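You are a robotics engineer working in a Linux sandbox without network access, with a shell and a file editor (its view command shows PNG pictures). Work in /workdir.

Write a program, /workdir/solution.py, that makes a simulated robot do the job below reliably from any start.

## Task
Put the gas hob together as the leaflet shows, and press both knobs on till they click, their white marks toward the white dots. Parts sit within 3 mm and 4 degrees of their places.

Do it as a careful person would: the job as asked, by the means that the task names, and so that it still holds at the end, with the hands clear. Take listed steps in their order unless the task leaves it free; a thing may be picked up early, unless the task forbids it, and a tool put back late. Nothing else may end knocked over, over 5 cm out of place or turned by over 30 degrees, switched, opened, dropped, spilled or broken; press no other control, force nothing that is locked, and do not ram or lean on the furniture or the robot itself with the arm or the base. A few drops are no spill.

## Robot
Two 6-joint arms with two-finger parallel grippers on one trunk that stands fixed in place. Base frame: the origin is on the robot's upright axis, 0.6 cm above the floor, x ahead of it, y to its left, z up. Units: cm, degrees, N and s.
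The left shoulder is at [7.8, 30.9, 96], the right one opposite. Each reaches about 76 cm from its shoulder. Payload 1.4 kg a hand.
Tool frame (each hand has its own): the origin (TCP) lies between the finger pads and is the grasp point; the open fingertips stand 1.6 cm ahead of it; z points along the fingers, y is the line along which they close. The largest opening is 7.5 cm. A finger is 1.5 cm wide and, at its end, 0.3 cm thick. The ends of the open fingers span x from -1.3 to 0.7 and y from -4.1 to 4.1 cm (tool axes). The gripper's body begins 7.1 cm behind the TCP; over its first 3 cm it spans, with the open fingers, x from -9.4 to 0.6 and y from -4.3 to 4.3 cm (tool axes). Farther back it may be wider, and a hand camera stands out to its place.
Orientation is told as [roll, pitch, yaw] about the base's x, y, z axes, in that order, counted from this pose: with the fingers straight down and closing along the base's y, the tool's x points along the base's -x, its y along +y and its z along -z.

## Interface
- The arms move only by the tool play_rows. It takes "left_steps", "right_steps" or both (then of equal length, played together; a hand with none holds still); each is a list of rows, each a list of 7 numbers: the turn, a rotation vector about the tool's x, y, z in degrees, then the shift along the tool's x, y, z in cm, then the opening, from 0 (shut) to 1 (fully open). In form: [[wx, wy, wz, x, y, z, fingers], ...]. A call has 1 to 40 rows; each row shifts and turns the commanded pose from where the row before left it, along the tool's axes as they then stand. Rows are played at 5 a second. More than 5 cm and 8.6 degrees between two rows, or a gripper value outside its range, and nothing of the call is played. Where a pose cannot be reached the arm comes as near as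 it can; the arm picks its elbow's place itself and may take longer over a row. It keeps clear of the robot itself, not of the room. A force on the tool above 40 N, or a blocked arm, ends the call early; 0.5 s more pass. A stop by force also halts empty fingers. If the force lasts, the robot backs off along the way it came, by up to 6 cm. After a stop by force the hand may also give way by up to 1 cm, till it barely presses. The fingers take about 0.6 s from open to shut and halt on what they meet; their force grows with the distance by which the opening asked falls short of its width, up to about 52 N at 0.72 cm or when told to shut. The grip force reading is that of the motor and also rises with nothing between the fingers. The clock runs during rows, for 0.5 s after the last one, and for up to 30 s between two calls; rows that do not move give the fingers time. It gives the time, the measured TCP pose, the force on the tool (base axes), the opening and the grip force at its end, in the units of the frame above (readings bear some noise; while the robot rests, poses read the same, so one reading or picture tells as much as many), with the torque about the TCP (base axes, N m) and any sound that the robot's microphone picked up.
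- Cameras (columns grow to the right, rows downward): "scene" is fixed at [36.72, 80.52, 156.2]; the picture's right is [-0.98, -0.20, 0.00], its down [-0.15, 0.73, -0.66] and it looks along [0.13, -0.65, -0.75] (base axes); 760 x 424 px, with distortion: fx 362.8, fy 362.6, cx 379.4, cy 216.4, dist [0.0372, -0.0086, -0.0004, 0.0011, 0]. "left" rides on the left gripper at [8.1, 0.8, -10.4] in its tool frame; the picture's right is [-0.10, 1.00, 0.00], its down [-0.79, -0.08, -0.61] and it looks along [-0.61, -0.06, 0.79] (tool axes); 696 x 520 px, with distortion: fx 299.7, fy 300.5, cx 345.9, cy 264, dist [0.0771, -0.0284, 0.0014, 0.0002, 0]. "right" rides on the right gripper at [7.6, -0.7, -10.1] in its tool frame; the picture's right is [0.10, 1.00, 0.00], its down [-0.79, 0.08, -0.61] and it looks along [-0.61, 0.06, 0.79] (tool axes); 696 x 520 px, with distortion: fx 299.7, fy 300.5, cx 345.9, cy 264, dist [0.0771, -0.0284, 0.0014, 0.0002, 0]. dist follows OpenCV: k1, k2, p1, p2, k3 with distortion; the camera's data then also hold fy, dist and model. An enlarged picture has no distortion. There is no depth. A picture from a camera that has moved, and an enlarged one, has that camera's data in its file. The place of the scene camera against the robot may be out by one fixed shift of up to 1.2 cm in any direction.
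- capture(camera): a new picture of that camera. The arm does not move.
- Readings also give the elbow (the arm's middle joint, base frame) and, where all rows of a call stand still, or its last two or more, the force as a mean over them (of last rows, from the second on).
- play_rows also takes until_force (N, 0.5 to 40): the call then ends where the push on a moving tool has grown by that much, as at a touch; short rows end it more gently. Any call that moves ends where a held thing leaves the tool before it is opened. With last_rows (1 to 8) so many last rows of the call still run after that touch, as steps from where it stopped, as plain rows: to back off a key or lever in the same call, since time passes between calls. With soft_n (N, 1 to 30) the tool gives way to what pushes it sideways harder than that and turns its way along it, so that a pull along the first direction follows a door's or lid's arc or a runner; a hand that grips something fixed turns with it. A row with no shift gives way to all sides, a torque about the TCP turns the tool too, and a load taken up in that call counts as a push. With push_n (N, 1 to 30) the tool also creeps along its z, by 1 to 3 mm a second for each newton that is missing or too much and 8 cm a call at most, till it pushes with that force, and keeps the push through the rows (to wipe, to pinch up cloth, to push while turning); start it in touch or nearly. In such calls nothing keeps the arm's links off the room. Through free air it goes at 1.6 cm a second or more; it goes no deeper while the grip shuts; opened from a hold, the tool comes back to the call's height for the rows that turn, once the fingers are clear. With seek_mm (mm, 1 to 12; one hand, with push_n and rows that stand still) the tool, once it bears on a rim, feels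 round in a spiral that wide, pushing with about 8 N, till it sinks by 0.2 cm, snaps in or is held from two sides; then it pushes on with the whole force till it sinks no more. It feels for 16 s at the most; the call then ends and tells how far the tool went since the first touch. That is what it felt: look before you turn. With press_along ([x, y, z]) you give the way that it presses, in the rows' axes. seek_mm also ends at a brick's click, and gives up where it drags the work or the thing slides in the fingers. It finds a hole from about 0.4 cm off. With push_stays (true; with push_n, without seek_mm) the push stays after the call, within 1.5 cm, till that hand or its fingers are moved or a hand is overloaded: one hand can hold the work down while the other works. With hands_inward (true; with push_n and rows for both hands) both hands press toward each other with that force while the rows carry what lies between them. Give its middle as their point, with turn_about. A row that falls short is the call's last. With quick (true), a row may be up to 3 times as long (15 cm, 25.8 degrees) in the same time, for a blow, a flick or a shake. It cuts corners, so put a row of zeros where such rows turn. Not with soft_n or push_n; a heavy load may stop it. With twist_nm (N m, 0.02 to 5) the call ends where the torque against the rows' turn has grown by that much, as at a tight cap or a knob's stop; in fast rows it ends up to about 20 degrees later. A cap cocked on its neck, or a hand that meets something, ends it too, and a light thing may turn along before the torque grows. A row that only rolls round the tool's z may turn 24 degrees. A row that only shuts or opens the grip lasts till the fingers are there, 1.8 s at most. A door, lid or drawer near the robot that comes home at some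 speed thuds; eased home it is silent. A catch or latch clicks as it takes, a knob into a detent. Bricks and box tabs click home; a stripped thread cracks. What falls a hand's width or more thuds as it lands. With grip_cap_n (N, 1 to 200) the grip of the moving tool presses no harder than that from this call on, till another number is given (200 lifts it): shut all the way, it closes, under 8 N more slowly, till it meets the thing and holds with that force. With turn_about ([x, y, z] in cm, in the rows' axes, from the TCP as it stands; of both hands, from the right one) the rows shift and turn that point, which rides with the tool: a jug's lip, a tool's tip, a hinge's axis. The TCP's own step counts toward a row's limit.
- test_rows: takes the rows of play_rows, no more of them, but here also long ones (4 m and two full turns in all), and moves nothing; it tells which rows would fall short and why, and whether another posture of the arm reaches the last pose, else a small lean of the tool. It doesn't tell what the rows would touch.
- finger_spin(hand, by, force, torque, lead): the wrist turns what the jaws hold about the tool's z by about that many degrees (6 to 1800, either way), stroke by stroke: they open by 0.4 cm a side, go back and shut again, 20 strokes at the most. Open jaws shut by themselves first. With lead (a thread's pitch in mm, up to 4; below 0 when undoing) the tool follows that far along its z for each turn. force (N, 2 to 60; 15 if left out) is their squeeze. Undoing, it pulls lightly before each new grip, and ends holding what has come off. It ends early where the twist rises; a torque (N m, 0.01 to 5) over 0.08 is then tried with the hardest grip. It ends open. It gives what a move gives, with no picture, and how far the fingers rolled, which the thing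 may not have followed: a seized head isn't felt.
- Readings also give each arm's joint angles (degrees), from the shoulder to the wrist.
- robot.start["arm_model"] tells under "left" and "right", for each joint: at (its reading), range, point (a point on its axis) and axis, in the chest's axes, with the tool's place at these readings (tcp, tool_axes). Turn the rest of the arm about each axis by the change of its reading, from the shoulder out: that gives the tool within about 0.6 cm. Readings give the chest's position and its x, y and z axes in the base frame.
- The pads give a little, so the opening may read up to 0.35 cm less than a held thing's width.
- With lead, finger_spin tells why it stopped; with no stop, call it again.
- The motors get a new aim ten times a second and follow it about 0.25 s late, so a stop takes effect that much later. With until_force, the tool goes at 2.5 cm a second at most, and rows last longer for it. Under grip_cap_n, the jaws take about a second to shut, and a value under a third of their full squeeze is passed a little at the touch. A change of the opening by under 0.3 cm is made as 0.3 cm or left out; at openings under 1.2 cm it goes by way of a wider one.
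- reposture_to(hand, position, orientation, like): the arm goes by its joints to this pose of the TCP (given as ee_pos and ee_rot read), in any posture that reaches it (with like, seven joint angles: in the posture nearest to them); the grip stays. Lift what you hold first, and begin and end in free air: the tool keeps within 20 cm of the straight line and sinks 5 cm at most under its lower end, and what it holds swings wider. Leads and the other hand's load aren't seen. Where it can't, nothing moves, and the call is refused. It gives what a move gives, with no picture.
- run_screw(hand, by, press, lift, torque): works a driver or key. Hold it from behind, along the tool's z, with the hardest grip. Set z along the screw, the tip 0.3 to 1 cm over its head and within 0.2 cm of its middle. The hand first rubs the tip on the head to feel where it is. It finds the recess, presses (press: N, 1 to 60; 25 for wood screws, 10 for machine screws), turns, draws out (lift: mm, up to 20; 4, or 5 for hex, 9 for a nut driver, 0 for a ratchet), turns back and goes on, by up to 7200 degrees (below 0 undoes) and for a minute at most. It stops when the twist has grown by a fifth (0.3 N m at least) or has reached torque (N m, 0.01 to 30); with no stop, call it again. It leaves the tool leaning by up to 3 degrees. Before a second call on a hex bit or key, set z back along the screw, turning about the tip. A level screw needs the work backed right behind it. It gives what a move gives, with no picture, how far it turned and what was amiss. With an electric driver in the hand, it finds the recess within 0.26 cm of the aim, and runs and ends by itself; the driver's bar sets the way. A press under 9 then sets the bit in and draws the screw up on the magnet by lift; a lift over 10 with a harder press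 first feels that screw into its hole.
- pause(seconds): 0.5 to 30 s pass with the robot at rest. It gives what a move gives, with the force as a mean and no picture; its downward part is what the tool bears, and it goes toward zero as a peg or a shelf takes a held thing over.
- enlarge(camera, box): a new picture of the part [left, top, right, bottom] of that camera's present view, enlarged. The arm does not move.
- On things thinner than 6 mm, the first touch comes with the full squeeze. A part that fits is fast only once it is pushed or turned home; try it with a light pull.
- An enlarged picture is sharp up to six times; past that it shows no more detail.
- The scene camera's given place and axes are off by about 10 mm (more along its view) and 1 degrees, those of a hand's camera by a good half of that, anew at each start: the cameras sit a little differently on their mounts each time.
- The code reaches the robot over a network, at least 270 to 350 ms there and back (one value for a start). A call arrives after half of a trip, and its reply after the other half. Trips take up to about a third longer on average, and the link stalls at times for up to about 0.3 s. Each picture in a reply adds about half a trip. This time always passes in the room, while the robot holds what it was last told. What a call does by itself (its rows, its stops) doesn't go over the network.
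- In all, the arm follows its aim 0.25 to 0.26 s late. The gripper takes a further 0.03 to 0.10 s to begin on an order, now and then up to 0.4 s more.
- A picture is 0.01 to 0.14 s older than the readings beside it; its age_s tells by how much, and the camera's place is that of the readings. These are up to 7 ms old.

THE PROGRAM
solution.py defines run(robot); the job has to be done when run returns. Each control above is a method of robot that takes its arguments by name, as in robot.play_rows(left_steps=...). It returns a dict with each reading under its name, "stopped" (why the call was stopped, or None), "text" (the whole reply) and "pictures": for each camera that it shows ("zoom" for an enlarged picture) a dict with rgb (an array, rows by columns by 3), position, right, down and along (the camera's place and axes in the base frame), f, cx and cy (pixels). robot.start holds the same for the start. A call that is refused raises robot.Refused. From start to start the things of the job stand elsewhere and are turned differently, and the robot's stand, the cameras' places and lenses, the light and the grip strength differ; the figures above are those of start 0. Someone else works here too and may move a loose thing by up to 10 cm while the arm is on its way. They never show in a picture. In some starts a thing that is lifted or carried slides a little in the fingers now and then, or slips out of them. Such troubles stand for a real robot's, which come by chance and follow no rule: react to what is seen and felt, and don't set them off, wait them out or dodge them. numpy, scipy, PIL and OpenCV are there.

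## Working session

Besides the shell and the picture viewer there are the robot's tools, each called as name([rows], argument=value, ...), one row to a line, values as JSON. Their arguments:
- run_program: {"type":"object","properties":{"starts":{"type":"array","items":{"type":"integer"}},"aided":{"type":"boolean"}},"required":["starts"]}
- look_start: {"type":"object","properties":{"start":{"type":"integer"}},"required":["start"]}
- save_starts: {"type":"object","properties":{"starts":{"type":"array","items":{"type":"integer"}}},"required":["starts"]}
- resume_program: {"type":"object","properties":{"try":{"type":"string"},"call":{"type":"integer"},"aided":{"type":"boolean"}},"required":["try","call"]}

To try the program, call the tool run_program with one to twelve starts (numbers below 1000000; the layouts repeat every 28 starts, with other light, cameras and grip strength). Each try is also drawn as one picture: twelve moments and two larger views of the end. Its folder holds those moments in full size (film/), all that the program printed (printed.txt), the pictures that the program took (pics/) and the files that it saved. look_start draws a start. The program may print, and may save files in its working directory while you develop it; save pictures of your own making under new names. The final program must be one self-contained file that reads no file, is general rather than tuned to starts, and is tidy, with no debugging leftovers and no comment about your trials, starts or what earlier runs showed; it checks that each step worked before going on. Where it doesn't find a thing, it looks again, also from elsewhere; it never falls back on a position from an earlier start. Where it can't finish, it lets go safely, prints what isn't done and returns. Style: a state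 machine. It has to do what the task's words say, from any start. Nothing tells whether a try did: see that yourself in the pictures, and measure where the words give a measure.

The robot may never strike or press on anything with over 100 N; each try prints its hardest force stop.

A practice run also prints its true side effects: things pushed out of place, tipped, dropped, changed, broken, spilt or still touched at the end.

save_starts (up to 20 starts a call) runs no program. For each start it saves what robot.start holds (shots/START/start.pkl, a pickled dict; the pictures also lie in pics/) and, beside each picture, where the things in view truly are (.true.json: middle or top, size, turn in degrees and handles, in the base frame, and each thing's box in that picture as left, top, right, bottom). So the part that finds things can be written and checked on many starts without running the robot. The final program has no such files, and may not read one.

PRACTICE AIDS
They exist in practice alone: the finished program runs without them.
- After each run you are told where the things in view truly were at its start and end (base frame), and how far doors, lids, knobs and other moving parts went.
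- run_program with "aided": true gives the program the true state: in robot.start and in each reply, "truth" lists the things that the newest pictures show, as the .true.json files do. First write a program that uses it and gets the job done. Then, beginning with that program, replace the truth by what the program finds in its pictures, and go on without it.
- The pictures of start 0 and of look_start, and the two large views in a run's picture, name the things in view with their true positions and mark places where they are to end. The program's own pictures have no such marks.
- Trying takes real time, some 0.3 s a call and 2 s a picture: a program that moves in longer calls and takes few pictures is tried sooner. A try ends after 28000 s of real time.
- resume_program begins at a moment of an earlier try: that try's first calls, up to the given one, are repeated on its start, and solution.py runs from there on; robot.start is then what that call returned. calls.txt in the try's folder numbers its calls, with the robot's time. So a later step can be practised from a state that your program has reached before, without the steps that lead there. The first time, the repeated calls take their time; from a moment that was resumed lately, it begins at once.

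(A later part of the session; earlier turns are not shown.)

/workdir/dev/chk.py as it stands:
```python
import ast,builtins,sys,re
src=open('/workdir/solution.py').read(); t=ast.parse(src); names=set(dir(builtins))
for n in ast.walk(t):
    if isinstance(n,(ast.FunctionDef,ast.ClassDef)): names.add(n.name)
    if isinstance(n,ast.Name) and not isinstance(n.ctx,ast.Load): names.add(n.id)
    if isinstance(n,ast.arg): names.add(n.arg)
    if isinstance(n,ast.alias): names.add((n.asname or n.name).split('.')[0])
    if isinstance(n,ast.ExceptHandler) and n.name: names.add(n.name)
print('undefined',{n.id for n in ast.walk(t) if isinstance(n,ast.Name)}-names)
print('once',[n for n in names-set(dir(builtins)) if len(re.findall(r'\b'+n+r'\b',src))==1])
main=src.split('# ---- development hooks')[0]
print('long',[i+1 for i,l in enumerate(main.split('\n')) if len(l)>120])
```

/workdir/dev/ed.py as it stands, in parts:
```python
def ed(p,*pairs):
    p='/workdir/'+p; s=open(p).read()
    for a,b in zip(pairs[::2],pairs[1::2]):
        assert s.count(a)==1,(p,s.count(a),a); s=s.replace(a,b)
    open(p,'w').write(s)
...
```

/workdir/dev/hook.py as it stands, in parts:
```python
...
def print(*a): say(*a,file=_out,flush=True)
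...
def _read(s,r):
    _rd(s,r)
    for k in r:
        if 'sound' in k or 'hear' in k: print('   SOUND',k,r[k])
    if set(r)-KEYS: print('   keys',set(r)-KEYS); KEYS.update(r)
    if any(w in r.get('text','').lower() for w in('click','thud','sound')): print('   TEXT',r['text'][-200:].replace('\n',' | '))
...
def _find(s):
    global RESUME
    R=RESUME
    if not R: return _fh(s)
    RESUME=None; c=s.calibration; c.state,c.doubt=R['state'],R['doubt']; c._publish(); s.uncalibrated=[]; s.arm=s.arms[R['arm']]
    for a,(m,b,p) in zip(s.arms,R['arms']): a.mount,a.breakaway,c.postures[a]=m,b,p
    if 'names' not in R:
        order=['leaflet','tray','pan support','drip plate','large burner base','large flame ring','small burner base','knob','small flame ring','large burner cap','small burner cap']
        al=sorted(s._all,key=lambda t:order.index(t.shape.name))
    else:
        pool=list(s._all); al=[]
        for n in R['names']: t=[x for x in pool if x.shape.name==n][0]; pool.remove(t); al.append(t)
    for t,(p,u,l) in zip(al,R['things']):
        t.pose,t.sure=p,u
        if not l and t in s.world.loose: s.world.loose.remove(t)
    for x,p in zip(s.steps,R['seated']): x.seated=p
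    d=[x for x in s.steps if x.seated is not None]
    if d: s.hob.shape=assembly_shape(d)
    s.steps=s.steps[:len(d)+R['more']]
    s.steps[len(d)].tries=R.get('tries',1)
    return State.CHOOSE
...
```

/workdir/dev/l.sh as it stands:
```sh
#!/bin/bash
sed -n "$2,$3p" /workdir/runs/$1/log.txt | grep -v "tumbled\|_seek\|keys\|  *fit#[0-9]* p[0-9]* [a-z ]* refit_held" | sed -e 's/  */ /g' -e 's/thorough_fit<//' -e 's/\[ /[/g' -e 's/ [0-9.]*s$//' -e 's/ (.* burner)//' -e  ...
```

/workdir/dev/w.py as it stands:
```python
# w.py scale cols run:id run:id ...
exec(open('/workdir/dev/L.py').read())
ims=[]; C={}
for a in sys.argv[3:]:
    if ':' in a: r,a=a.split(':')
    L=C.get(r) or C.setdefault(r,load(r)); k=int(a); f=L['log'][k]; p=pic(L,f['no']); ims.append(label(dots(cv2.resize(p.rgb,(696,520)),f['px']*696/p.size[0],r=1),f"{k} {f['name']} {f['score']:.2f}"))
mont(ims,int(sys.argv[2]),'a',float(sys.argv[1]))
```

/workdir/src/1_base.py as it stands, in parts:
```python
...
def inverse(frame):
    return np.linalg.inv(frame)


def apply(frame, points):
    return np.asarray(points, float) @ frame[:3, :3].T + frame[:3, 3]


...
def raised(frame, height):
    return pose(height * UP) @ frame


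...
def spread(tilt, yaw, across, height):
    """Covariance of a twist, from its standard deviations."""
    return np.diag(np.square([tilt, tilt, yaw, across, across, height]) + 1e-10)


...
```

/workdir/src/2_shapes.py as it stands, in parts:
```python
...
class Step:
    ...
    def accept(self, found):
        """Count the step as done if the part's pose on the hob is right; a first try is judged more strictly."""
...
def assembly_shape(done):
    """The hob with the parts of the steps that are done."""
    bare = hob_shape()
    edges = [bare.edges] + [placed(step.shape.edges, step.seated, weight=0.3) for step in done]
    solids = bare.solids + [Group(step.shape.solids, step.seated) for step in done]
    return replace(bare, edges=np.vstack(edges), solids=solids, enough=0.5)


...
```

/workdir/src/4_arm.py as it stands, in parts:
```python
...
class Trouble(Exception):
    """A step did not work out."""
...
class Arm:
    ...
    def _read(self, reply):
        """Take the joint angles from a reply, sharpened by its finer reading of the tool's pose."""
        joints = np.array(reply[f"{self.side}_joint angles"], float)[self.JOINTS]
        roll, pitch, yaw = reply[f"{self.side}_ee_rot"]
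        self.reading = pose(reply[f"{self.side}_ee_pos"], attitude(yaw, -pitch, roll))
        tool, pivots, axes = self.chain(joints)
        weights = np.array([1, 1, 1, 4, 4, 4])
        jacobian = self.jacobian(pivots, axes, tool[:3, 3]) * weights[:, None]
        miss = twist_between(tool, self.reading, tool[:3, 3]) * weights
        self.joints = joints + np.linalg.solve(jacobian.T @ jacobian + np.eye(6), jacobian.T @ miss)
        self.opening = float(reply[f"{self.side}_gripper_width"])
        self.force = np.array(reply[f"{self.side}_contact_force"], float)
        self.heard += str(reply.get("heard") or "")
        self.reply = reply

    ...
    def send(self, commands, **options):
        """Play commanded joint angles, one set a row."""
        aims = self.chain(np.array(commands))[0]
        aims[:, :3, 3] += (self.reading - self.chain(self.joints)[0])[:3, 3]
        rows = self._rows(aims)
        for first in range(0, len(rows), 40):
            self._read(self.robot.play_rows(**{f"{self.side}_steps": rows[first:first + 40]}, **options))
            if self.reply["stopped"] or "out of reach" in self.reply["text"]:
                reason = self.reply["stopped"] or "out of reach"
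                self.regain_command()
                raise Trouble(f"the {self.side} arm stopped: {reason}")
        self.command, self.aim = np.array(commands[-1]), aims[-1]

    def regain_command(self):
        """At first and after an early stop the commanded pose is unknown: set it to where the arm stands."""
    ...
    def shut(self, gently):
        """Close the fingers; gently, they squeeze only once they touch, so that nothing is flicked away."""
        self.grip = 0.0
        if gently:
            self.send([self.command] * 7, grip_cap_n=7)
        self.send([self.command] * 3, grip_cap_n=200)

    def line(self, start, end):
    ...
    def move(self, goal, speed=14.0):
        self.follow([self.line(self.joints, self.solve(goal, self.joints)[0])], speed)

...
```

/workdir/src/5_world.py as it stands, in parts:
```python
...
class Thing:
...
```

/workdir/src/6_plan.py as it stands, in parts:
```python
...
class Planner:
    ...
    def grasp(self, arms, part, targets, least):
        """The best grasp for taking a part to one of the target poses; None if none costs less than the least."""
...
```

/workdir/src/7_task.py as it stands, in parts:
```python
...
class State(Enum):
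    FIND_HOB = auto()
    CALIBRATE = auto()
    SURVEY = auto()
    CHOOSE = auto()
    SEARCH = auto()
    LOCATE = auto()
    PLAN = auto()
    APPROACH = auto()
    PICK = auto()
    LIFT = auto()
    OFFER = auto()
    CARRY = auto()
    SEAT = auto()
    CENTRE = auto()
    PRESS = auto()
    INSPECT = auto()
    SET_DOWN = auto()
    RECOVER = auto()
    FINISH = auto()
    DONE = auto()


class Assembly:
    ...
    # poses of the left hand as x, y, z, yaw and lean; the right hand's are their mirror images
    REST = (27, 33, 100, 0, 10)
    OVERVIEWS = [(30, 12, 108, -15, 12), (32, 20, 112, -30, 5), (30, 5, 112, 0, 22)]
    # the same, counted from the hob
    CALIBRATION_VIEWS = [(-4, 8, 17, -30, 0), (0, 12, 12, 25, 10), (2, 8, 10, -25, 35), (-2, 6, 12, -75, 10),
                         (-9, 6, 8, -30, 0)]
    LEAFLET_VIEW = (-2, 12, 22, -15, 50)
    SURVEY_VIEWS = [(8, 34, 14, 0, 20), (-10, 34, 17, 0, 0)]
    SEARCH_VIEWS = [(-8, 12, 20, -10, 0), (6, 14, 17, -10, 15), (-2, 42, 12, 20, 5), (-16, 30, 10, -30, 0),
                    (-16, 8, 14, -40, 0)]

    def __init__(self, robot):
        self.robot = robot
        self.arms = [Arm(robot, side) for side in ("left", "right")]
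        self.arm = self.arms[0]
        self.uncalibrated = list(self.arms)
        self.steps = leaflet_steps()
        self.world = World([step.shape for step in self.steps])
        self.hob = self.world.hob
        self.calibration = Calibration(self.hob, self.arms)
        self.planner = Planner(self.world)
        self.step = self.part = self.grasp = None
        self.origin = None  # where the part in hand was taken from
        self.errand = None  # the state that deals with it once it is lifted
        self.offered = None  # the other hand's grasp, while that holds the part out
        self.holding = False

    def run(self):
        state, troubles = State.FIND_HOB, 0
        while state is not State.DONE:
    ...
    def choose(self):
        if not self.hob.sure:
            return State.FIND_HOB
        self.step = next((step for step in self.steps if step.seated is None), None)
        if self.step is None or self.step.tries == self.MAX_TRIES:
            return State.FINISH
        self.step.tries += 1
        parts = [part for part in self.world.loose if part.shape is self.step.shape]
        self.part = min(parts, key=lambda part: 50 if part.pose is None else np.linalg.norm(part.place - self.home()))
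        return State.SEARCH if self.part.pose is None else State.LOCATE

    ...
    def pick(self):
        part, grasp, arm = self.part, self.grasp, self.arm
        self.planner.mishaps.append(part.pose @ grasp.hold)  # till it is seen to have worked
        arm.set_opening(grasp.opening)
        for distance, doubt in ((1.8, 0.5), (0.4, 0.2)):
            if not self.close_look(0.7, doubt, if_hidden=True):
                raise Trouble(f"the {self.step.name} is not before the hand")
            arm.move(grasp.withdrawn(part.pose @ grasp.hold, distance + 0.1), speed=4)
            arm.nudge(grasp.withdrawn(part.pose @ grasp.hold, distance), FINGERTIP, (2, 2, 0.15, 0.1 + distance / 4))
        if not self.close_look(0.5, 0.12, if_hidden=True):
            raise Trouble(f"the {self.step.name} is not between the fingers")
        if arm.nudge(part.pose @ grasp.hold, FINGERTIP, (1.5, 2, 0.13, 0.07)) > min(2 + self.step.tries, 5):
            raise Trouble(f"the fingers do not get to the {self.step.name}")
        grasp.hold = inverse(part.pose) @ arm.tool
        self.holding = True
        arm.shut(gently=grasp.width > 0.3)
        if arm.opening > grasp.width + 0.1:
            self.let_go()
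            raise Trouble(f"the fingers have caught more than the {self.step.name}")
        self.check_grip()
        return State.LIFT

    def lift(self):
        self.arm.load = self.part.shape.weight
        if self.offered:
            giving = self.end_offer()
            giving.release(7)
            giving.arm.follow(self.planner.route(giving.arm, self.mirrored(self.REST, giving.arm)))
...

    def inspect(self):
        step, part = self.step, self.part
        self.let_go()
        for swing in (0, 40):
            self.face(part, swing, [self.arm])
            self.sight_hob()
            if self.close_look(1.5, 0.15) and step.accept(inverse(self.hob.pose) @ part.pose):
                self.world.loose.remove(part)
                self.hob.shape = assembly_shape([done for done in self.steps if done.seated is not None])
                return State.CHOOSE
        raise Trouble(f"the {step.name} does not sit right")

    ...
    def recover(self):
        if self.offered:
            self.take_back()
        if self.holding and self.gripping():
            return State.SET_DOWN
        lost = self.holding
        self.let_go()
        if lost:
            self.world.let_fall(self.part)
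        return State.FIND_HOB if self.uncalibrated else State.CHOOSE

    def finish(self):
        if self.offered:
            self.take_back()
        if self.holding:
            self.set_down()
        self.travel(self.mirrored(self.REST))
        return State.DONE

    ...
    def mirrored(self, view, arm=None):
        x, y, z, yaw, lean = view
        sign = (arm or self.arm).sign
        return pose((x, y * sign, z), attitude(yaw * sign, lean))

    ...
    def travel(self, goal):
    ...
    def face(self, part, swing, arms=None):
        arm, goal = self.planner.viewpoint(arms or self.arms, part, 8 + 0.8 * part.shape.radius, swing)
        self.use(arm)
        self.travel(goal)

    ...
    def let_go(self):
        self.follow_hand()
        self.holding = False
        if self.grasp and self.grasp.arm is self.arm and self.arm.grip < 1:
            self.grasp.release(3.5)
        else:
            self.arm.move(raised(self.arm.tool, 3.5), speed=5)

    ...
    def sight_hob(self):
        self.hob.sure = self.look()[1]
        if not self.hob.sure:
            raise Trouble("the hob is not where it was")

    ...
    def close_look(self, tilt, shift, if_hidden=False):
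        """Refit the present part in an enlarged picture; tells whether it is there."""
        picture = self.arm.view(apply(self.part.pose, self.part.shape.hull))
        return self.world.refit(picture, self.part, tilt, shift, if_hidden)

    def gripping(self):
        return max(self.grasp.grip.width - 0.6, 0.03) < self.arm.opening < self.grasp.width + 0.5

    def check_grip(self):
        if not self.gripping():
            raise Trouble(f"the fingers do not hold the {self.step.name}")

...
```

```bash
cd /workdir && cat src/3_vision.py; cat dev/resume.py dev/ed.py dev/t.py
```

```text
# ---------------------------------------------------------------- pictures

@dataclass
class Fit:
    pose: np.ndarray
    score: float
    covariance: np.ndarray
    length: float  # of the edges in view, in pixels

    @property
    def evidence(self):
        return (self.score - 0.3) * self.length


class Picture:
    """An undistorted picture with its camera's pose and its edges, sorted by direction."""

    DIRECTIONS = 12

    def __init__(self, shot):
        self.focal = np.array([shot["f"], shot.get("fy", shot["f"])], float)
        self.centre = np.array([shot["cx"], shot["cy"]], float)
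        axes = np.column_stack([shot["right"], shot["down"], shot["along"]])
        self.camera = pose(shot["position"], Rotation.from_matrix(axes).as_matrix())
        self.rgb = np.ascontiguousarray(shot["rgb"], np.uint8)
        self.size = np.array(self.rgb.shape[1::-1])
        self.usable = np.ones(self.rgb.shape[:2], np.uint8)
        if shot.get("dist") is not None:
            self._undistort(np.array(shot["dist"], float))
        self.usable = cv2.erode(self.usable, np.ones((9, 9)), borderValue=0)
        self._find_edges()

    def _undistort(self, distortion):
        matrix = np.array([[self.focal[0], 0, self.centre[0]], [0, self.focal[1], self.centre[1]], [0, 0, 1]])
        maps = cv2.initUndistortRectifyMap(matrix, distortion, None, matrix, self.size.tolist(), cv2.CV_32F)
        self.rgb = cv2.remap(self.rgb, *maps, cv2.INTER_CUBIC, borderMode=cv2.BORDER_REPLICATE)
        self.usable = cv2.remap(self.usable, *maps, cv2.INTER_NEAREST)

    def _find_edges(self):
        smooth = cv2.GaussianBlur(20 * np.sqrt(self.rgb.astype(np.float32) + 20), (0, 0), 1.1)
        dx, dy = cv2.Sobel(smooth, -1, 1, 0) / 8, cv2.Sobel(smooth, -1, 0, 1) / 8
        xx, xy, yy = (dx * dx).sum(2), (dx * dy).sum(2), (dy * dy).sum(2)
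        angle = 0.5 * np.arctan2(2 * xy, xx - yy)
        slope = np.sqrt((xx + yy + np.hypot(xx - yy, 2 * xy)) / 2)
        row, column = np.indices(slope.shape, np.float32)
        cos, sin = np.cos(angle), np.sin(angle)
        ahead = cv2.remap(slope, column + cos, row + sin, cv2.INTER_CUBIC)
        behind = cv2.remap(slope, column - cos, row - sin, cv2.INTER_CUBIC)
        grain = max(np.percentile(slope[self.usable > 0], 30), 0.2)
        crest = (slope >= ahead) & (slope > behind) & (slope > 2.6 * grain) & (self.usable > 0)
        shift = 0.5 * (behind - ahead)[crest] / ((behind - 2 * slope + ahead)[crest] - 1e-9)
        self.normals = np.c_[cos[crest], sin[crest]]
        self.edges = np.c_[column[crest], row[crest]] + shift[:, None] * self.normals
        self.slopes = slope[crest]
        self.weights = np.minimum(self.slopes / (6 * grain), 1)
        numbers = np.cumsum(crest).reshape(crest.shape) - 1
        self.nearest = np.zeros((self.DIRECTIONS,) + crest.shape, np.int32)
        for index in range(self.DIRECTIONS):
            chosen = crest & (np.abs(np.sin(angle - index * np.pi / self.DIRECTIONS)) < 0.29)
            if chosen.any():
                _, labels = cv2.distanceTransformWithLabels((~chosen).astype(np.uint8), cv2.DIST_L2, 3,
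                                                            labelType=cv2.DIST_LABEL_PIXEL)
                self.nearest[index] = numbers[chosen][labels - 1]

    @property
    def eye(self):
        return self.camera[:3, 3]

    def project(self, points):
        local = apply(inverse(self.camera), points)
        return local[..., :2] / np.maximum(local[..., 2:], 1e-3) * self.focal + self.centre

    def on_plane(self, pixels, height):
        """Where the pixels' rays meet a level plane; far away for rays that miss it."""
        rays = np.c_[(pixels - self.centre) / self.focal, np.ones(len(pixels))] @ self.camera[:3, :3].T
        return self.eye + rays * ((height - self.eye[2]) / np.minimum(rays[:, 2:], -1e-3))

    def index(self, pixels):
        whole = np.clip(np.rint(pixels), 0, self.size - 1).astype(int)
        return whole[..., 1], whole[..., 0]

    def blank(self, corners):
        """Leave out what lies behind a convex body."""
        outline = cv2.convexHull(np.clip(self.project(corners), -9000, 9000).astype(np.int32))
        cv2.fillConvexPoly(self.usable, outline, 0)
        cv2.polylines(self.usable, [outline], True, 0, int(self.focal[0] / 100) + 3)

    def without(self, things):
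        """A copy in which the edges that these things explain count for little."""
        explained, rest = np.zeros_like(self.usable), copy(self)
        for thing in things:
            edges, _ = self.outline(thing.shape, thing.pose, (), limit=5000)
            explained[self.index(self.project(apply(thing.pose, edges[:, :3])))] = 1
        explained = cv2.dilate(explained, np.ones((5, 5)), iterations=round(self.focal[0] / 300))
        rest.weights = self.weights * (1 - 0.7 * explained[self.index(self.edges)])
        return rest

    def shows(self, points, others):
        """Which points are in view and not hidden by other things."""
        seen = self.usable[self.index(self.project(points))] > 0
        for thing in others:
            seen[seen] = ~thing.body.hides(points[seen], self.eye, 0.1)
        return seen

    def colour(self, points, others=()):
        """The median colour at those of the points that are in view."""
        pixels = self.project(points[self.shows(points, others)])
        return np.median(self.rgb[self.index(pixels)], axis=0) + 1.0 if len(pixels) else None

    def clutter(self, points):
        """How strong the edges inside an outline are, for that outline's length."""
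        outline = cv2.convexHull(np.clip(self.project(points), -9000, 9000).astype(np.int32))
        inside = cv2.fillConvexPoly(np.zeros_like(self.usable), outline, 1) * self.usable
        return (inside[self.index(self.edges)] * self.slopes ** 2).sum() / (cv2.arcLength(outline, True) + 1)

    def spots(self, cues, middle, reach, cell, count):
        """The spots on the middle's level, within reach of it, at which the edges of some flat cue show best.

        Each is a list of all the cues' indices with their exact places, the best one first.
        """
        inner = 2 * int(reach / cell)
        rim = int(max(np.abs(cue[:, :2]).max() for cue in cues) / cell) + 2
        corner = middle[:2] - (inner / 2 + rim) * cell
        maps = self._edge_maps(np.r_[corner, middle[2]], cell, inner + 2 * rim)
        votes = np.zeros((len(cues), inner, inner), np.float32)
        for layer, cue in zip(votes, cues):
            places = rim + np.rint(cue[:, :2] / cell).astype(int)
            headings = np.rint(np.arctan2(cue[:, 4], cue[:, 3]) * len(maps) / np.pi).astype(int) % len(maps)
            distinct = np.sort(np.unique(places // 2 @ (10000, 10) + headings, return_index=True)[1])
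            stride = len(distinct) // 120 + 1
            places, headings = places[distinct[::stride]], headings[distinct[::stride]]
            shares = np.sqrt(stride / np.bincount(headings)[headings])  # parallel edges tell less
            for (row, column), heading, share in zip(places, headings, shares.tolist()):
                layer += share * maps[heading][row:row + inner, column:column + inner]
        best = cv2.GaussianBlur(votes.max(0), (0, 0), 0.7)
        peaks = np.argwhere(best == cv2.dilate(best, np.ones((11, 11))))
        around = np.array(list(itertools.product(range(-5, 6), repeat=2)))
        for peak in peaks[np.argsort(-best[tuple(peaks.T)])[:count]]:
            cells = np.clip(peak + around, 0, inner - 1)
            near = votes[:, cells[:, 0], cells[:, 1]]
            yield [(index, np.r_[corner + (cells[near[index].argmax()] + rim) * cell, middle[2]])
                   for index in np.argsort(-near.max(1))]

    def _edge_maps(self, corner, cell, size, bins=8):
        """The edges as they would lie on a level square, one map for each heading; below zero where there is none."""
        points = self.on_plane(self.edges, corner[2])
        ways = self.on_plane(self.edges + self.normals[:, ::-1] * [-1, 1], corner[2]) - points
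        cells = np.rint((points - corner)[:, :2] / cell).astype(int)
        inside = ((cells >= 0) & (cells < size)).all(1)
        heading = np.floor(np.arctan2(ways[inside, 1], ways[inside, 0]) * bins / np.pi).astype(int)
        maps = np.zeros((bins, size, size), np.float32)
        for neighbour in (0, 1):
            np.maximum.at(maps, ((heading + neighbour) % bins, *cells[inside].T), self.weights[inside] ** 3)
        return [np.maximum(layer, 0.8 * cv2.dilate(layer, np.ones((3, 3)))) - 0.35 for layer in maps]

    def outline(self, shape, frame, others, limit=450):
        """The shape's visible edge samples, evenly spaced in the picture, and their length there."""
        edges = shape.seen_from(apply(inverse(frame), self.eye))
        edges = edges[self.shows(apply(frame, edges[:, :3]), others)]
        ends = self.project(apply(frame, [edges[:, :3], edges[:, :3] + edges[:, 3:]]))
        run = np.cumsum(np.r_[0, np.linalg.norm(ends[1] - ends[0], axis=1)])
        return edges[np.diff(run // max(3.0, run[-1] / limit)) > 0], run[-1]

    def fit(self, shape, guess, doubt, others=(), pivot=None, starts=60):
        """Fit a shape's edges near a guessed pose; doubt is the covariance of its twist about the pivot."""
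        pivot = guess[:3, 3] if pivot is None else pivot
        root = np.linalg.cholesky(doubt)
        random = np.random.default_rng(0)
        best, scatter, result = np.zeros(6), np.eye(6), Fit(guess, 0.0, doubt, 0)
        for reach in (12, 4, 3):
            edges, length = self.outline(shape, result.pose, others)
            if len(edges) < 12 or len(self.edges) < 12:
                return Fit(guess, 0.0, doubt, 0)
            trials = best + random.normal(size=(starts, 6)) @ scatter.T * np.linspace(0, 1.8, starts)[:, None]
            best, score, left = self._descend(edges, guess, pivot, root, trials, reach)
            result = Fit(twisted(guess, root @ best, pivot), score, root @ left @ root.T, length)
            scatter = np.linalg.cholesky(inverse(inverse(left) / 300 + np.eye(6)))
            starts = min(starts, 40)
        return result

    def thorough_fit(self, shape, guess, doubt, others, pivot=None):
        """As fit; while that fits badly it goes on, from the best pose so far and from farther afield."""
        best = self.fit(shape, guess, doubt, others, pivot)
        for slack, starts in ((1, 60), (6, 400), (1, 60)):
            if best.score > shape.enough + 0.15:
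                break
            fit = self.fit(shape, best.pose if slack == 1 else guess, slack * doubt, others, pivot, starts)
            if fit.score > max(best.score, shape.enough) + 0.05 and fit.length > 0.6 * best.length:
                best = fit
        return best

    def _descend(self, edges, guess, pivot, root, trials, reach):
        """Pull many trial twists onto the nearest picture edges and return the best."""
        axes = self.camera[:3, :3]
        arms, ways = apply(guess, edges[:, :3]) - pivot, edges[:, 3:] @ guess[:3, :3].T
        for width in np.r_[np.geomspace(reach, 1.0, 8), 1.0, 1.0]:
            twists = trials @ root.T
            rotations = turn(twists[:, :3]).transpose(0, 2, 1)
            lever = arms @ rotations
            local = (lever + (pivot + twists[:, 3:] - self.eye)[:, None]) @ axes
            way = ways @ (rotations @ axes)
            depth = np.maximum(local[..., 2:], 1.0)
            flat = local[..., :2] / depth
            along = unit(way[..., :2] - flat * way[..., 2:])
            normal = along[..., ::-1] * [-1, 1]
            direction = np.rint(np.arctan2(normal[..., 1], normal[..., 0]) * self.DIRECTIONS / np.pi).astype(int)
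            pixels = flat * self.focal + self.centre
            found = self.nearest[(direction % self.DIRECTIONS,) + self.index(pixels)]
            gap = self.edges[found] - pixels
            miss = (gap * normal).sum(2)
            slide = np.maximum(np.abs((gap * along).sum(2)) - 1, 0)
            closeness = 1 / (1 + (miss ** 2 + slide ** 2) / width ** 2)
            support = self.weights[found] * closeness
            pull = normal * self.focal
            pull = np.concatenate([pull, -(pull * flat).sum(2, keepdims=True)], 2) / depth @ axes.T
            jacobian = np.concatenate([np.radians(np.cross(lever, pull)), pull], 2) @ root
            weighted = jacobian * (0.3 * support * closeness / width ** 2)[..., None]
            stiffness = weighted.transpose(0, 2, 1) @ jacobian + np.eye(6)
            order = np.argsort((trials ** 2).sum(1) - support.sum(1))
            order = order[:max(8, len(order) // 2)] if width < 2.2 else order
            step = np.linalg.solve(stiffness, ((weighted * miss[..., None]).sum(1) - trials)[..., None])
            trials = (trials + step[..., 0])[order]
        return trials[0], support[order[0]].mean(), inverse(stiffness[order[0]])


# resume.py run call steps [extra files] : builds solution.py that goes on from that call for so many steps
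import sys,pickle,zlib,base64,os
E=pickle.load(open(f'/workdir/runs/{sys.argv[1]}/log.pkl','rb'))['extra']; R=dict(E[int(sys.argv[2])],start=E['start'],more=int(sys.argv[3]))
open('/tmp/res.py','w').write(f"import zlib,base64\nRESUME=pickle.loads(zlib.decompress(base64.b64decode({base64.b64encode(zlib.compress(pickle.dumps(R)))!r})))\n")
os.system('/workdir/dev/mk.sh dev/hook.py /tmp/res.py '+' '.join(sys.argv[4:]))
def ed(p,*pairs):
    p='/workdir/'+p; s=open(p).read()
    for a,b in zip(pairs[::2],pairs[1::2]):
        assert s.count(a)==1,(p,s.count(a),a); s=s.replace(a,b)
    open(p,'w').write(s)
def between(p,a,b,new):
    p='/workdir/'+p; s=open(p).read(); i=s.index(a); j=s.index(b,i+1); open(p,'w').write(s[:i]+new+s[j:])
# one line per step that needed more than one try
import sys,glob,re
for d in sorted(glob.glob(f'/workdir/runs/{sys.argv[1]}*')):
    print('##',d.split('/')[-1]); o=''; first=None; busy=False
    for i,l in enumerate(open(d+'/log.txt'),1):
        if l.startswith('== locate') or l.startswith('== search'):
            if not o: o=f'{i} '+' '.join(l.split('(')[0].split()[3:]).replace('burner ','')+'/'+l.split('(')[1][0]+':'
            if 'search' in l: o+=' SEARCH'; busy=True
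        if l.startswith('   grasp'):
            m=re.match(r'   grasp (\w)\w+ (\S+) \[(.*?)\] (\S+) (\w+) part \[(.*?)\] (\S+)',l); p=[round(float(x)) for x in m[6].split()]
            o+=f" {m[1]}{'w' if m[2]!='0' else ''}:{float(m[4]):.0f}{m[5][0]}@{p[0]},{p[1]},{p[2]}"+(f"t{float(m[7]):.0f}" if float(m[7])>3 else '')
        if l.startswith('DROP'): o+=' DROP'; busy=True
        elif 'FLIP' in l: o+=' FLIP'
        elif re.match('[A-Z]',l) and 'forced' not in l:
            t=re.sub(r'the (small |large )?(drip plate|burner base|flame ring|burner cap|pan support|knob) \(\w+ burner\)','it',l.strip()); o+=f' [{i} '+('SLIP' if 'left the tool' in t else t[:90])+']'; busy=True
        if 'SEATED' in l:
            if busy: print(o)
            o=''; busy=False
    print(o,'real',re.findall(r'real(\d+)',open(d+'/log.txt').read())[-1])
```

```bash
cd /workdir && sed -n 568,580p runs/034_start283/calls.txt; grep -n "grasp" runs/034_start283/log.txt | tail -4;  grep -n "grasp" runs/034_start288/log.txt | tail -6; sed -n 705,714p runs/034_start288/calls.txt; cat > solution.py <<'E'
def run(robot):
    print(robot.start['text']); print(robot.start['stopped'])
E
```

```text
568 1129.3 s play_rows
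569 1130.9 s play_rows
570 1132.4 s play_rows
571 1133.8 s play_rows
572 1135.4 s play_rows
573 1137.1 s play_rows
574 1138.5 s play_rows
575 1140.6 s play_rows
576 1141.8 s reposture_to
577 1143.3 s play_rows
578 1146.3 s play_rows
579 1147.9 s play_rows
580 1154.2 s play_rows
642:   grasp left 4.7 [  0. -15. -45.] 0.7 CARRY part [46.75 50.07 75.47] 0.2
708:   grasp left 0 [0. 0. 0.] 6.2 CARRY part [36.28 40.02 75.41] 1.2
755:   grasp right 0 [0. 0. 0.] 12.4 CARRY part [ 29.16 -17.73  75.38] 0.4
870:   grasp left 0 [ 0. -8.  0.] 2.4 CARRY part [31.55  4.16 81.31] 1.0
673:   grasp left 4.7 [ -0. -15.  45.] 0.8 CARRY part [30.97 53.08 75.07] 0.2
769:   grasp left 4.7 [  0. -15. -45.] 0.4 CARRY part [49.07 51.09 75.02] 0.2
821:   grasp left 0 [0. 0. 0.] 2.9 CARRY part [28.95 38.65 74.8 ] 0.4
869:   grasp right 0 [  0. -15.   0.] 1.5 CARRY part [ 43.85 -17.89  75.03] 0.7
987:   grasp left 0 [  0. -15.   0.] 2.0 CARRY part [37.77  6.17 80.89] 0.2
1106:   grasp left 0 [  0. -15.   0.] 2.0 CARRY part [37.78  6.16 80.86] 0.1
705 1388.0 s play_rows
706 1389.5 s play_rows
707 1391.0 s play_rows
708 1392.7 s play_rows
709 1394.3 s play_rows
710 1396.4 s play_rows
711 1397.5 s reposture_to
712 1398.9 s play_rows
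713 1401.8 s play_rows
714 1403.7 s play_rows
```

resume_program(try="034_start288", call=710)

```text
start 288: the program ran to its end; ended at 1396 s after 0 calls; force stops 0; side effects: hob knob small is still touched; picture: runs/036_start288/film.png
truly, at the start (base frame, cm): gas hob middle [47.9, 13.3, 78.0], turned -75.0 degrees; drip plate middle [50.0, 58.0, 75.1], turned 105.0 degrees; large burner base middle [56.7, 46.3, 75.7], turned 105.0 degrees; large flame ring middle [47.0, 43.8, 75.3], turned 105.0 degrees; large burner cap middle [37.9, 41.1, 75.2], turned 105.0 degrees; pan support middle [31.6, 53.1, 77.5], turned -75.0 degrees; drip plate middle [71.9, -24.5, 75.1], turned 105.0 degrees; small burner base middle [74.6, -7.0, 75.7], turned -159.0 degrees; small flame ring middle [62.3, -13.6, 75.3], turned 105.0 degrees; small burner cap middle [54.7, -13.1, 75.2], turned 102.0 degrees; pan support middle [53.5, -29.4, 77.5], turned -75.0 degrees; gas knob middle [29.7, 38.8, 75.7], turned -110.0 degrees; gas knob middle [44.8, -17.9, 75.7], turned -40.0 degrees; purple burner tray middle [61.1, -23.0, 74.7], turned -75.0 degrees; cream burner tray middle [41.4, 51.4, 74.7], turned -75.0 degrees
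truly, at the end (base frame, cm): gas hob middle [47.9, 13.3, 78.0], turned -75.0 degrees; drip plate middle [47.1, 24.4, 80.9], turned 61.0 degrees; large burner base middle [47.8, 20.9, 82.6], turned 148.0 degrees; large flame ring middle [47.8, 20.2, 83.9], turned 137.0 degrees; large burner cap middle [47.9, 19.7, 84.6], turned 139.0 degrees; pan support middle [47.3, 24.4, 83.6], turned -165.0 degrees; drip plate middle [52.9, 3.1, 80.9], turned -178.0 degrees; small burner base middle [52.9, 3.2, 81.8], turned -144.0 degrees; small flame ring middle [52.8, 3.2, 83.3], turned 120.0 degrees; small burner cap middle [52.8, 3.2, 84.2], turned 57.0 degrees; pan support middle [52.9, 3.1, 83.3], turned 15.0 degrees; gas knob middle [36.3, 14.9, 81.5], turned -75.0 degrees; gas knob middle [38.6, 6.2, 81.5], turned -76.0 degrees; cream burner tray middle [41.4, 51.4, 74.7], turned -75.0 degrees; purple burner tray middle [61.1, -23.0, 74.7], turned -75.0 degrees; hob leaflet middle [77.6, 21.8, 87.3], turned -78.0 degrees
clock: 1395.8
left_ee_pos: [27.79, 33.31, 99.29]
left_ee_rot: [1.2, -10.6, -0.7]
left_contact_force: [-0.9, 0.5, -0.1]
left_mean force: [-0.26, 0.23, -0.31]
left_moment: [0.03, -0.01, -0.01]
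left_gripper_width: 7.5
left_grip_force: 0.1
left_joint angles: [-7.3, -11.5, 0.0, 111.0, 69.8, 89.7, -7.9]
left_elbow: [2.79, 29.61, 121.9]
right_ee_pos: [37.9, 7.51, 83.53]
right_ee_rot: [3.0, -17.3, 14.7]
right_contact_force: [0.2, -1.1, 1.8]
right_mean force: [-0.51, -0.22, 2.1]
right_moment: [0.02, -0.01, -0.01]
right_gripper_width: 2.83
right_grip_force: 0.0
right_joint angles: [49.3, 47.9, 0.0, 69.4, 46.7, 97.2, 33.1]
right_elbow: [20.09, -13.6, 113.72]
right joints allow a turn about the tool's z of: [80.0, -150.0]
chest position: [-0.01, -0.01, 96.01]
chest axes: [[1.0, 0.0, 0.0], [0.0, 1.0, 0.0], [0.0, 0.0, 1.0]]
None
```

```bash
cd /workdir && cat > solution.py <<'E'
def run(robot):
    r=robot.play_rows(right_steps=[[0,0,0,0.003,0.002,0.001,0.38]]+[[0,0,0,0,0,0,0.38]]*2)
    print([l for l in r['text'].split('\n') if not l.startswith(('left','chest'))]); print(r['stopped'])
E
```

```text
(no output)
```

resume_program(try="034_start288", call=709)

```text
start 288: the program ran to its end; ended at 1391 s after 1 calls; force stops 0; side effects: none; picture: runs/037_start288/film.png
truly, at the start (base frame, cm): gas hob middle [47.9, 13.3, 78.0], turned -75.0 degrees; drip plate middle [50.0, 58.0, 75.1], turned 105.0 degrees; large burner base middle [56.7, 46.3, 75.7], turned 105.0 degrees; large flame ring middle [47.0, 43.8, 75.3], turned 105.0 degrees; large burner cap middle [37.9, 41.1, 75.2], turned 105.0 degrees; pan support middle [31.6, 53.1, 77.5], turned -75.0 degrees; drip plate middle [71.9, -24.5, 75.1], turned 105.0 degrees; small burner base middle [74.6, -7.0, 75.7], turned -159.0 degrees; small flame ring middle [62.3, -13.6, 75.3], turned 105.0 degrees; small burner cap middle [54.7, -13.1, 75.2], turned 102.0 degrees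; pan support middle [53.5, -29.4, 77.5], turned -75.0 degrees; gas knob middle [29.7, 38.8, 75.7], turned -110.0 degrees; gas knob middle [44.8, -17.9, 75.7], turned -40.0 degrees; purple burner tray middle [61.1, -23.0, 74.7], turned -75.0 degrees; cream burner tray middle [41.4, 51.4, 74.7], turned -75.0 degrees
truly, at the end (base frame, cm): gas hob middle [47.9, 13.3, 78.0], turned -75.0 degrees; drip plate middle [47.1, 24.6, 80.9], turned 60.0 degrees; large burner base middle [48.2, 24.2, 83.2], turned 96.0 degrees; large flame ring middle [49.4, 23.9, 84.1], turned 85.0 degrees; large burner cap middle [50.1, 23.7, 84.7], turned 86.0 degrees; pan support middle [48.5, 50.6, 77.5], turned -102.0 degrees; drip plate middle [52.9, 3.1, 80.9], turned -178.0 degrees; small burner base middle [52.9, 3.2, 81.8], turned -144.0 degrees; small flame ring middle [52.8, 3.2, 83.3], turned 120.0 degrees; small burner cap middle [52.8, 3.2, 84.2], turned 57.0 degrees; pan support middle [52.9, 3.1, 83.3], turned 15.0 degrees; gas knob middle [29.7, 38.8, 75.7], turned -110.0 degrees; gas knob middle [38.6, 6.2, 81.5], turned -76.0 degrees; cream burner tray middle [41.4, 51.4, 74.7], turned -75.0 degrees; purple burner tray middle [61.1, -23.0, 74.7], turned -75.0 degrees; hob leaflet middle [77.6, 21.8, 87.3], turned -78.0 degrees
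['clock: 1391.2', 'right_ee_pos: [38.29, 7.61, 83.77]', 'right_ee_rot: [2.6, -18.7, 15.0]', 'right_contact_force: [0.3, 0.5, -0.1]', 'right_mean force: [-0.17, 0.12, 0.72]', 'right_moment: [-0.04, 0.02, -0.02]', 'right_gripper_width: 2.85', 'right_grip_force: 0.1', 'right_joint angles: [49.4, 47.5, 0.0, 69.7, 45.8, 98.2, 32.7]', 'right_elbow: [19.99, -13.69, 113.8]', "right hand out of reach, approached as far as the arm can: row 1 (row 1: the arm can't take that pose from this posture; short by 0.0 cm and 4.0 degrees)", "right joints allow a turn about the tool's z of: [80.0, -150.0]"]
None
```

```bash
cd /workdir && grep -H "^[A-Z_]*: " runs/0{22,23,27,30,34}*/log.txt | sed -e 's/runs.//' -e 's/.log.txt//' -e 's/ (.* burner)//' | cut -c1-150 | awk -F: '{k=$2":"$3":"$4; c[k]++; w[k]=w[k]" "$1} END{for(k in c) print c[k],k,w[k]}' | sed 's/_start/:/g' | sort -k2 | cut -c1-230
```

```text
2 APPROACH: the drip plate has been moved:  030:153 034:294
1 APPROACH: the large burner base has been moved:  030:152
1 APPROACH: the large burner cap has been moved:  034:303
1 APPROACH: the pan support has been moved:  030:157
1 APPROACH: the small burner base has been moved:  034:301
1 APPROACH: the small flame ring has been moved:  034:282
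1 CARRY: the left arm stopped: stopped in row 11 (left hand)  023:128
1 CARRY: the left arm stopped: stopped in row 6 (left hand)  030:164
1 CARRY: the left arm stopped: stopped in row 7 (left hand)  034:303
1 CARRY: the left arm stopped: stopped in row 9 (left hand)  023:126
1 CARRY: the pan support is not seen in the fingers:  034:288
2 CARRY: the right arm stopped: stopped in row 19 (right hand)  023:120 030:149
1 CARRY: the right arm stopped: stopped in row 6 (right hand)  023:133
1 CARRY: the small burner base cannot be put down as it is held:  023:133
2 CARRY: the small burner cap cannot be put down as it is held:  023:133 023:133
1 INSPECT: the left arm stopped: out of reach  034:288
1 INSPECT: the pan support does not sit right:  023:129
2 INSPECT: the right arm stopped: out of reach  034:283 034:288
1 LIFT: the left arm stopped: stopped in row 8 (left hand)  034:285
1 PICK: the drip plate has been moved:  023:128
1 PICK: the drip plate is not under the hand:  022:8
2 PICK: the fingers do not get to the knob:  023:123 023:123
1 PICK: the fingers do not get to the large burner base:  027:147
1 PICK: the fingers do not get to the large flame ring:  034:303
1 PICK: the fingers do not get to the pan support:  034:301
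2 PICK: the fingers do not get to the small burner base:  023:117 027:147
1 PICK: the fingers do not get to the small burner cap:  034:282
3 PICK: the fingers have caught more than the drip plate:  030:149 030:149 030:149
2 PICK: the left arm stopped: out of reach  023:113 034:281
1 PICK: the small burner cap is not between the fingers:  034:300
1 PICK: the small flame ring is not seen in the fingers:  023:113
5 PLAN: no way to grasp the knob:  023:129 023:129 023:129 023:129 023:129
```

```bash
cd /workdir && cat > /tmp/e.py <<'E'
exec(open('dev/ed.py').read())
ed('src/4_arm.py',
'''        self.force = np.array(reply[f"{self.side}_contact_force"], float)
''','''        self.squeeze = float(reply[f"{self.side}_grip_force"])
''',
'''            if self.reply["stopped"] or "out of reach" in self.reply["text"]:
                reason = self.reply["stopped"] or "out of reach"
                self.regain_command()
                raise Trouble(f"the {self.side} arm stopped: {reason}")
''','''            stopped = self.reply["stopped"]
            if stopped or "out of reach" in self.reply["text"]:
                self.regain_command()
                if not stopped and not np.ptp(commands, axis=0).any():
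                    return  # only the fingers were to move
                raise Trouble(f"the {self.side} arm stopped: {stopped or 'out of reach'}")
''',
'''        self.send([self.command] * 3, grip_cap_n=200)
''','''        for cap in (200, 36, 200, 24, 200):  # a step in between gets stalled fingers going again
            self.send([self.command] * 3, grip_cap_n=cap)
            if self.squeeze > 40:
                break
''')
ed('src/7_task.py',
'''    RECOVER = auto()
''','''    RECOVER = auto()
    REVIEW = auto()
''',
'''        if self.step is None or self.step.tries == self.MAX_TRIES:
            return State.FINISH
        self.step.tries += 1
''','''        if self.step is None:
            return State.REVIEW
        if self.step.tries == self.MAX_TRIES:
            return State.FINISH
        self.step.tries += 1
        if self.unchecked:
            return State.INSPECT
''',
'''        self.holding = False

    def run''','''        self.holding = False
        self.unchecked = False  # whether the part has been put in its place but not yet looked at

    def run''',
'''        self.check_grip()
        return State.LIFT
''','''        self.check_grip()
        if arm.squeeze < 10 * part.shape.weight:
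            self.let_go()
            raise Trouble(f"the grip is too weak for the {self.step.name}")
        return State.LIFT
''',
'''        self.let_go()
        for swing in (0, 40):
            self.face(part, swing, [self.arm])
            self.sight_hob()
            if self.close_look(1.5, 0.15) and step.accept(inverse(self.hob.pose) @ part.pose):
                self.world.loose.remove(part)
                self.hob.shape = assembly_shape([done for done in self.steps if done.seated is not None])
                return State.CHOOSE
        raise Trouble(f"the {step.name} does not sit right")
''','''        self.unchecked = True
        self.let_go()
        fitted = any(self.sits_right(swing) for swing in (0, 40))
        self.unchecked = False
        if not fitted:
            raise Trouble(f"the {self.step.name} does not sit right")
        self.world.loose.remove(self.part)
        self.hob.shape = assembly_shape([step for step in self.steps if step.seated is not None])
        return State.CHOOSE
''',
'''    def inspect(self):
        step, part = self.step, self.part
''','''    def inspect(self):
''',
'''    def finish(self):
''','''    def review(self):
        """See that caps, supports and knobs are still in place; what lies beneath cannot have moved without them."""
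        doubtful = self.steps[-6:]
        for view in self.REVIEW_VIEWS:
            if doubtful:
                self.travel(self.hob.pose @ self.mirrored(view))
                self.sight_hob()
                doubtful = [step for step in doubtful if not self.still_seated(step)]
        for step in doubtful:
            step.seated = None
        return State.FINISH

    def finish(self):
''',
'''    def gripping(self):
''','''    def sits_right(self, swing):
        self.face(self.part, swing, [self.arm])
        self.sight_hob()
        return self.close_look(1.5, 0.15) and self.step.accept(inverse(self.hob.pose) @ self.part.pose)

    def still_seated(self, step):
        frame = self.hob.pose @ step.seated
        rest = Thing(assembly_shape([other for other in self.steps if other is not step]), self.hob.pose)
        picture = self.arm.view(apply(frame, step.shape.hull))
        fit = picture.fit(step.shape, frame, spread(1, 2, 0.12, 0.12), [rest])
        return fit.score >= step.shape.enough and np.linalg.norm((fit.pose - frame)[:3, 3]) < 0.6

    def gripping(self):
''',
'''    SEARCH_VIEWS = ''','''    REVIEW_VIEWS = [(-6, 3, 16, -20, 5), (-4, 8, 14, -50, 10), (-4, -4, 14, -20, 15)]
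    SEARCH_VIEWS = ''')
s=open('dev/hook.py').read()
s=s.replace("    _rd(s,r)\n","    _rd(s,r); s.force=np.array(r[s.side+'_contact_force'])\n")
open('dev/hook.py','w').write(s)
E
python3 /tmp/e.py; grep -n "\.force" src/*.py; dev/mk.sh; python3 dev/chk.py; grep -n "call " runs/034_start288/log.txt | tail -8
```

```text
undefined set()
once ['carry', 'locate', 'lift', 'press', 'approach', 'inspect', 'offer', 'recover', 'pick', 'choose', 'review', 'plan', 'survey', 'calibrate']
long []
597:   call 466
664:   call 519
712:   call 556
811:   call 623
860:   call 668
908:   call 714
1027:   call 755
1148:   call 798
```

```bash
cd /workdir && cat > /tmp/e.py <<'E'
exec(open('dev/ed.py').read())
ed('src/7_task.py',
'''        if arm.squeeze < 10 * part.shape.weight:
            self.let_go()
            raise Trouble(f"the grip is too weak for the {self.step.name}")
''','',
'''        if arm.opening > grasp.width + 0.1:
            self.let_go()
            raise Trouble(f"the fingers have caught more than the {self.step.name}")
''','''        if arm.opening > grasp.width + 0.1 or arm.squeeze < 20:
            self.let_go()
            raise Trouble(f"the fingers have not closed well on the {self.step.name}")
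''',
'''        if self.holding and self.gripping():
            return State.SET_DOWN
''','''        if self.holding and self.gripping():
            if not self.part.sure:  # it may hang lower than it should
                self.arm.move(raised(self.arm.tool, self.part.shape.radius), speed=5)
            return State.SET_DOWN
''')
ed('dev/hook.py',"    s.steps[len(d)].tries=R.get('tries',1)","    if len(d)<12: s.steps[len(d)].tries=R.get('tries',1)")
E
python3 /tmp/e.py; python3 dev/resume.py 034_start288 798 0
```

```text
(no output)
```

resume_program(try="034_start288", call=798)

```text
start 288: the program ran to its end; ended at 1623 s after 18 calls; force stops 0; side effects: none; picture: runs/038_start288/film.png
truly, at the start (base frame, cm): gas hob middle [47.9, 13.3, 78.0], turned -75.0 degrees; drip plate middle [50.0, 58.0, 75.1], turned 105.0 degrees; large burner base middle [56.7, 46.3, 75.7], turned 105.0 degrees; large flame ring middle [47.0, 43.8, 75.3], turned 105.0 degrees; large burner cap middle [37.9, 41.1, 75.2], turned 105.0 degrees; pan support middle [31.6, 53.1, 77.5], turned -75.0 degrees; drip plate middle [71.9, -24.5, 75.1], turned 105.0 degrees; small burner base middle [74.6, -7.0, 75.7], turned -159.0 degrees; small flame ring middle [62.3, -13.6, 75.3], turned 105.0 degrees; small burner cap middle [54.7, -13.1, 75.2], turned 102.0 degrees; pan support middle [53.5, -29.4, 77.5], turned -75.0 degrees; gas knob middle [29.7, 38.8, 75.7], turned -110.0 degrees; gas knob middle [44.8, -17.9, 75.7], turned -40.0 degrees; purple burner tray middle [61.1, -23.0, 74.7], turned -75.0 degrees; cream burner tray middle [41.4, 51.4, 74.7], turned -75.0 degrees
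truly, at the end (base frame, cm): gas hob middle [47.9, 13.3, 78.0], turned -75.0 degrees; drip plate middle [47.1, 24.4, 80.9], turned 61.0 degrees; large burner base middle [47.8, 20.2, 81.8], turned 142.0 degrees; large flame ring middle [47.7, 20.3, 83.3], turned 130.0 degrees; large burner cap middle [47.7, 20.4, 84.2], turned 133.0 degrees; pan support middle [47.1, 24.3, 83.3], turned -165.0 degrees; drip plate middle [52.9, 3.1, 80.9], turned -178.0 degrees; small burner base middle [52.9, 3.2, 81.8], turned -144.0 degrees; small flame ring middle [52.8, 3.2, 83.3], turned 120.0 degrees; small burner cap middle [52.8, 3.2, 84.2], turned 57.0 degrees; pan support middle [52.9, 3.1, 83.3], turned 15.0 degrees; gas knob middle [36.3, 14.9, 81.5], turned -75.0 degrees; gas knob middle [38.6, 6.2, 81.5], turned -75.0 degrees; cream burner tray middle [41.4, 51.4, 74.7], turned -75.0 degrees; purple burner tray middle [61.1, -23.0, 74.7], turned -75.0 degrees
```

```bash
cd /workdir && dev/l.sh 038_start288 1 60 190; cat runs/038_start288/printed.txt; python3 dev/w.py 0.55 3 038_start288:0 1 2 3 4 5 6 7 8
```

```text
 call 800
== choose left t1593.8
== review left t1593.8
 fit#0 p2 hob sight<look<sight_hob sc 0.68 n 1150 d [-0.05 0.09 0.05 -0.1 -0.04 0.04]
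 fit#1 p3 large cap still_seated<review<g sc 0.17 n 142 d [0.02 -0.01 0. -0.02 -0. -0.01]
 fit#2 p4 small cap still_seated<review<g sc 0.00 n 0 d [0. 0. 0. 0. -0. 0.]
 fit#3 p5 pan support still_seated<review<g sc 0.84 n 881 d [-0.2 -0.09 -0.28 0.05 -0.08 -0.02]
 fit#4 p6 pan support still_seated<review<g sc 0.76 n 1372 d [-0.04 -0.06 -0.7 -0.07 0.05 -0.01]
 fit#5 p7 knob still_seated<review<g sc 0.70 n 583 d [-0.22 -0.1 -0.91 0.04 0. 0.01]
 fit#6 p8 knob still_seated<review<g sc 0.69 n 430 d [-0.18 -0.12 -0.82 0.05 -0.02 -0.06]
 fit#7 p9 hob sight<look<sight_hob sc 0.64 n 1275 d [0.05 0.02 -0.12 0. -0.09 0.02]
 fit#8 p10 large cap still_seated<review<g sc 0.15 n 236 d [0.28 -0.08 0. 0.11 -0.1 0.11]
 fit#9 p11 small cap still_seated<review<g sc 0.79 n 66 d [-0.58 -0.27 -0. 0.04 -0.07 0.14]
 fit#10 p12 hob sight<look<sight_hob sc 0.60 n 1158 d [0.04 -0.11 0.12 0.04 0.08 -0.09]
 fit#11 p12 hob sight<look<sight_hob sc 0.61 n 1159 d [0.03 -0.16 0.14 0.02 0.08 -0.1 ]
 fit#12 p13 large cap still_seated<review<g sc 0.14 n 292 d [-0.07 0.11 -0. 0.01 0.02 0.03]
== finish left t1614.8
Not done: large cap
```

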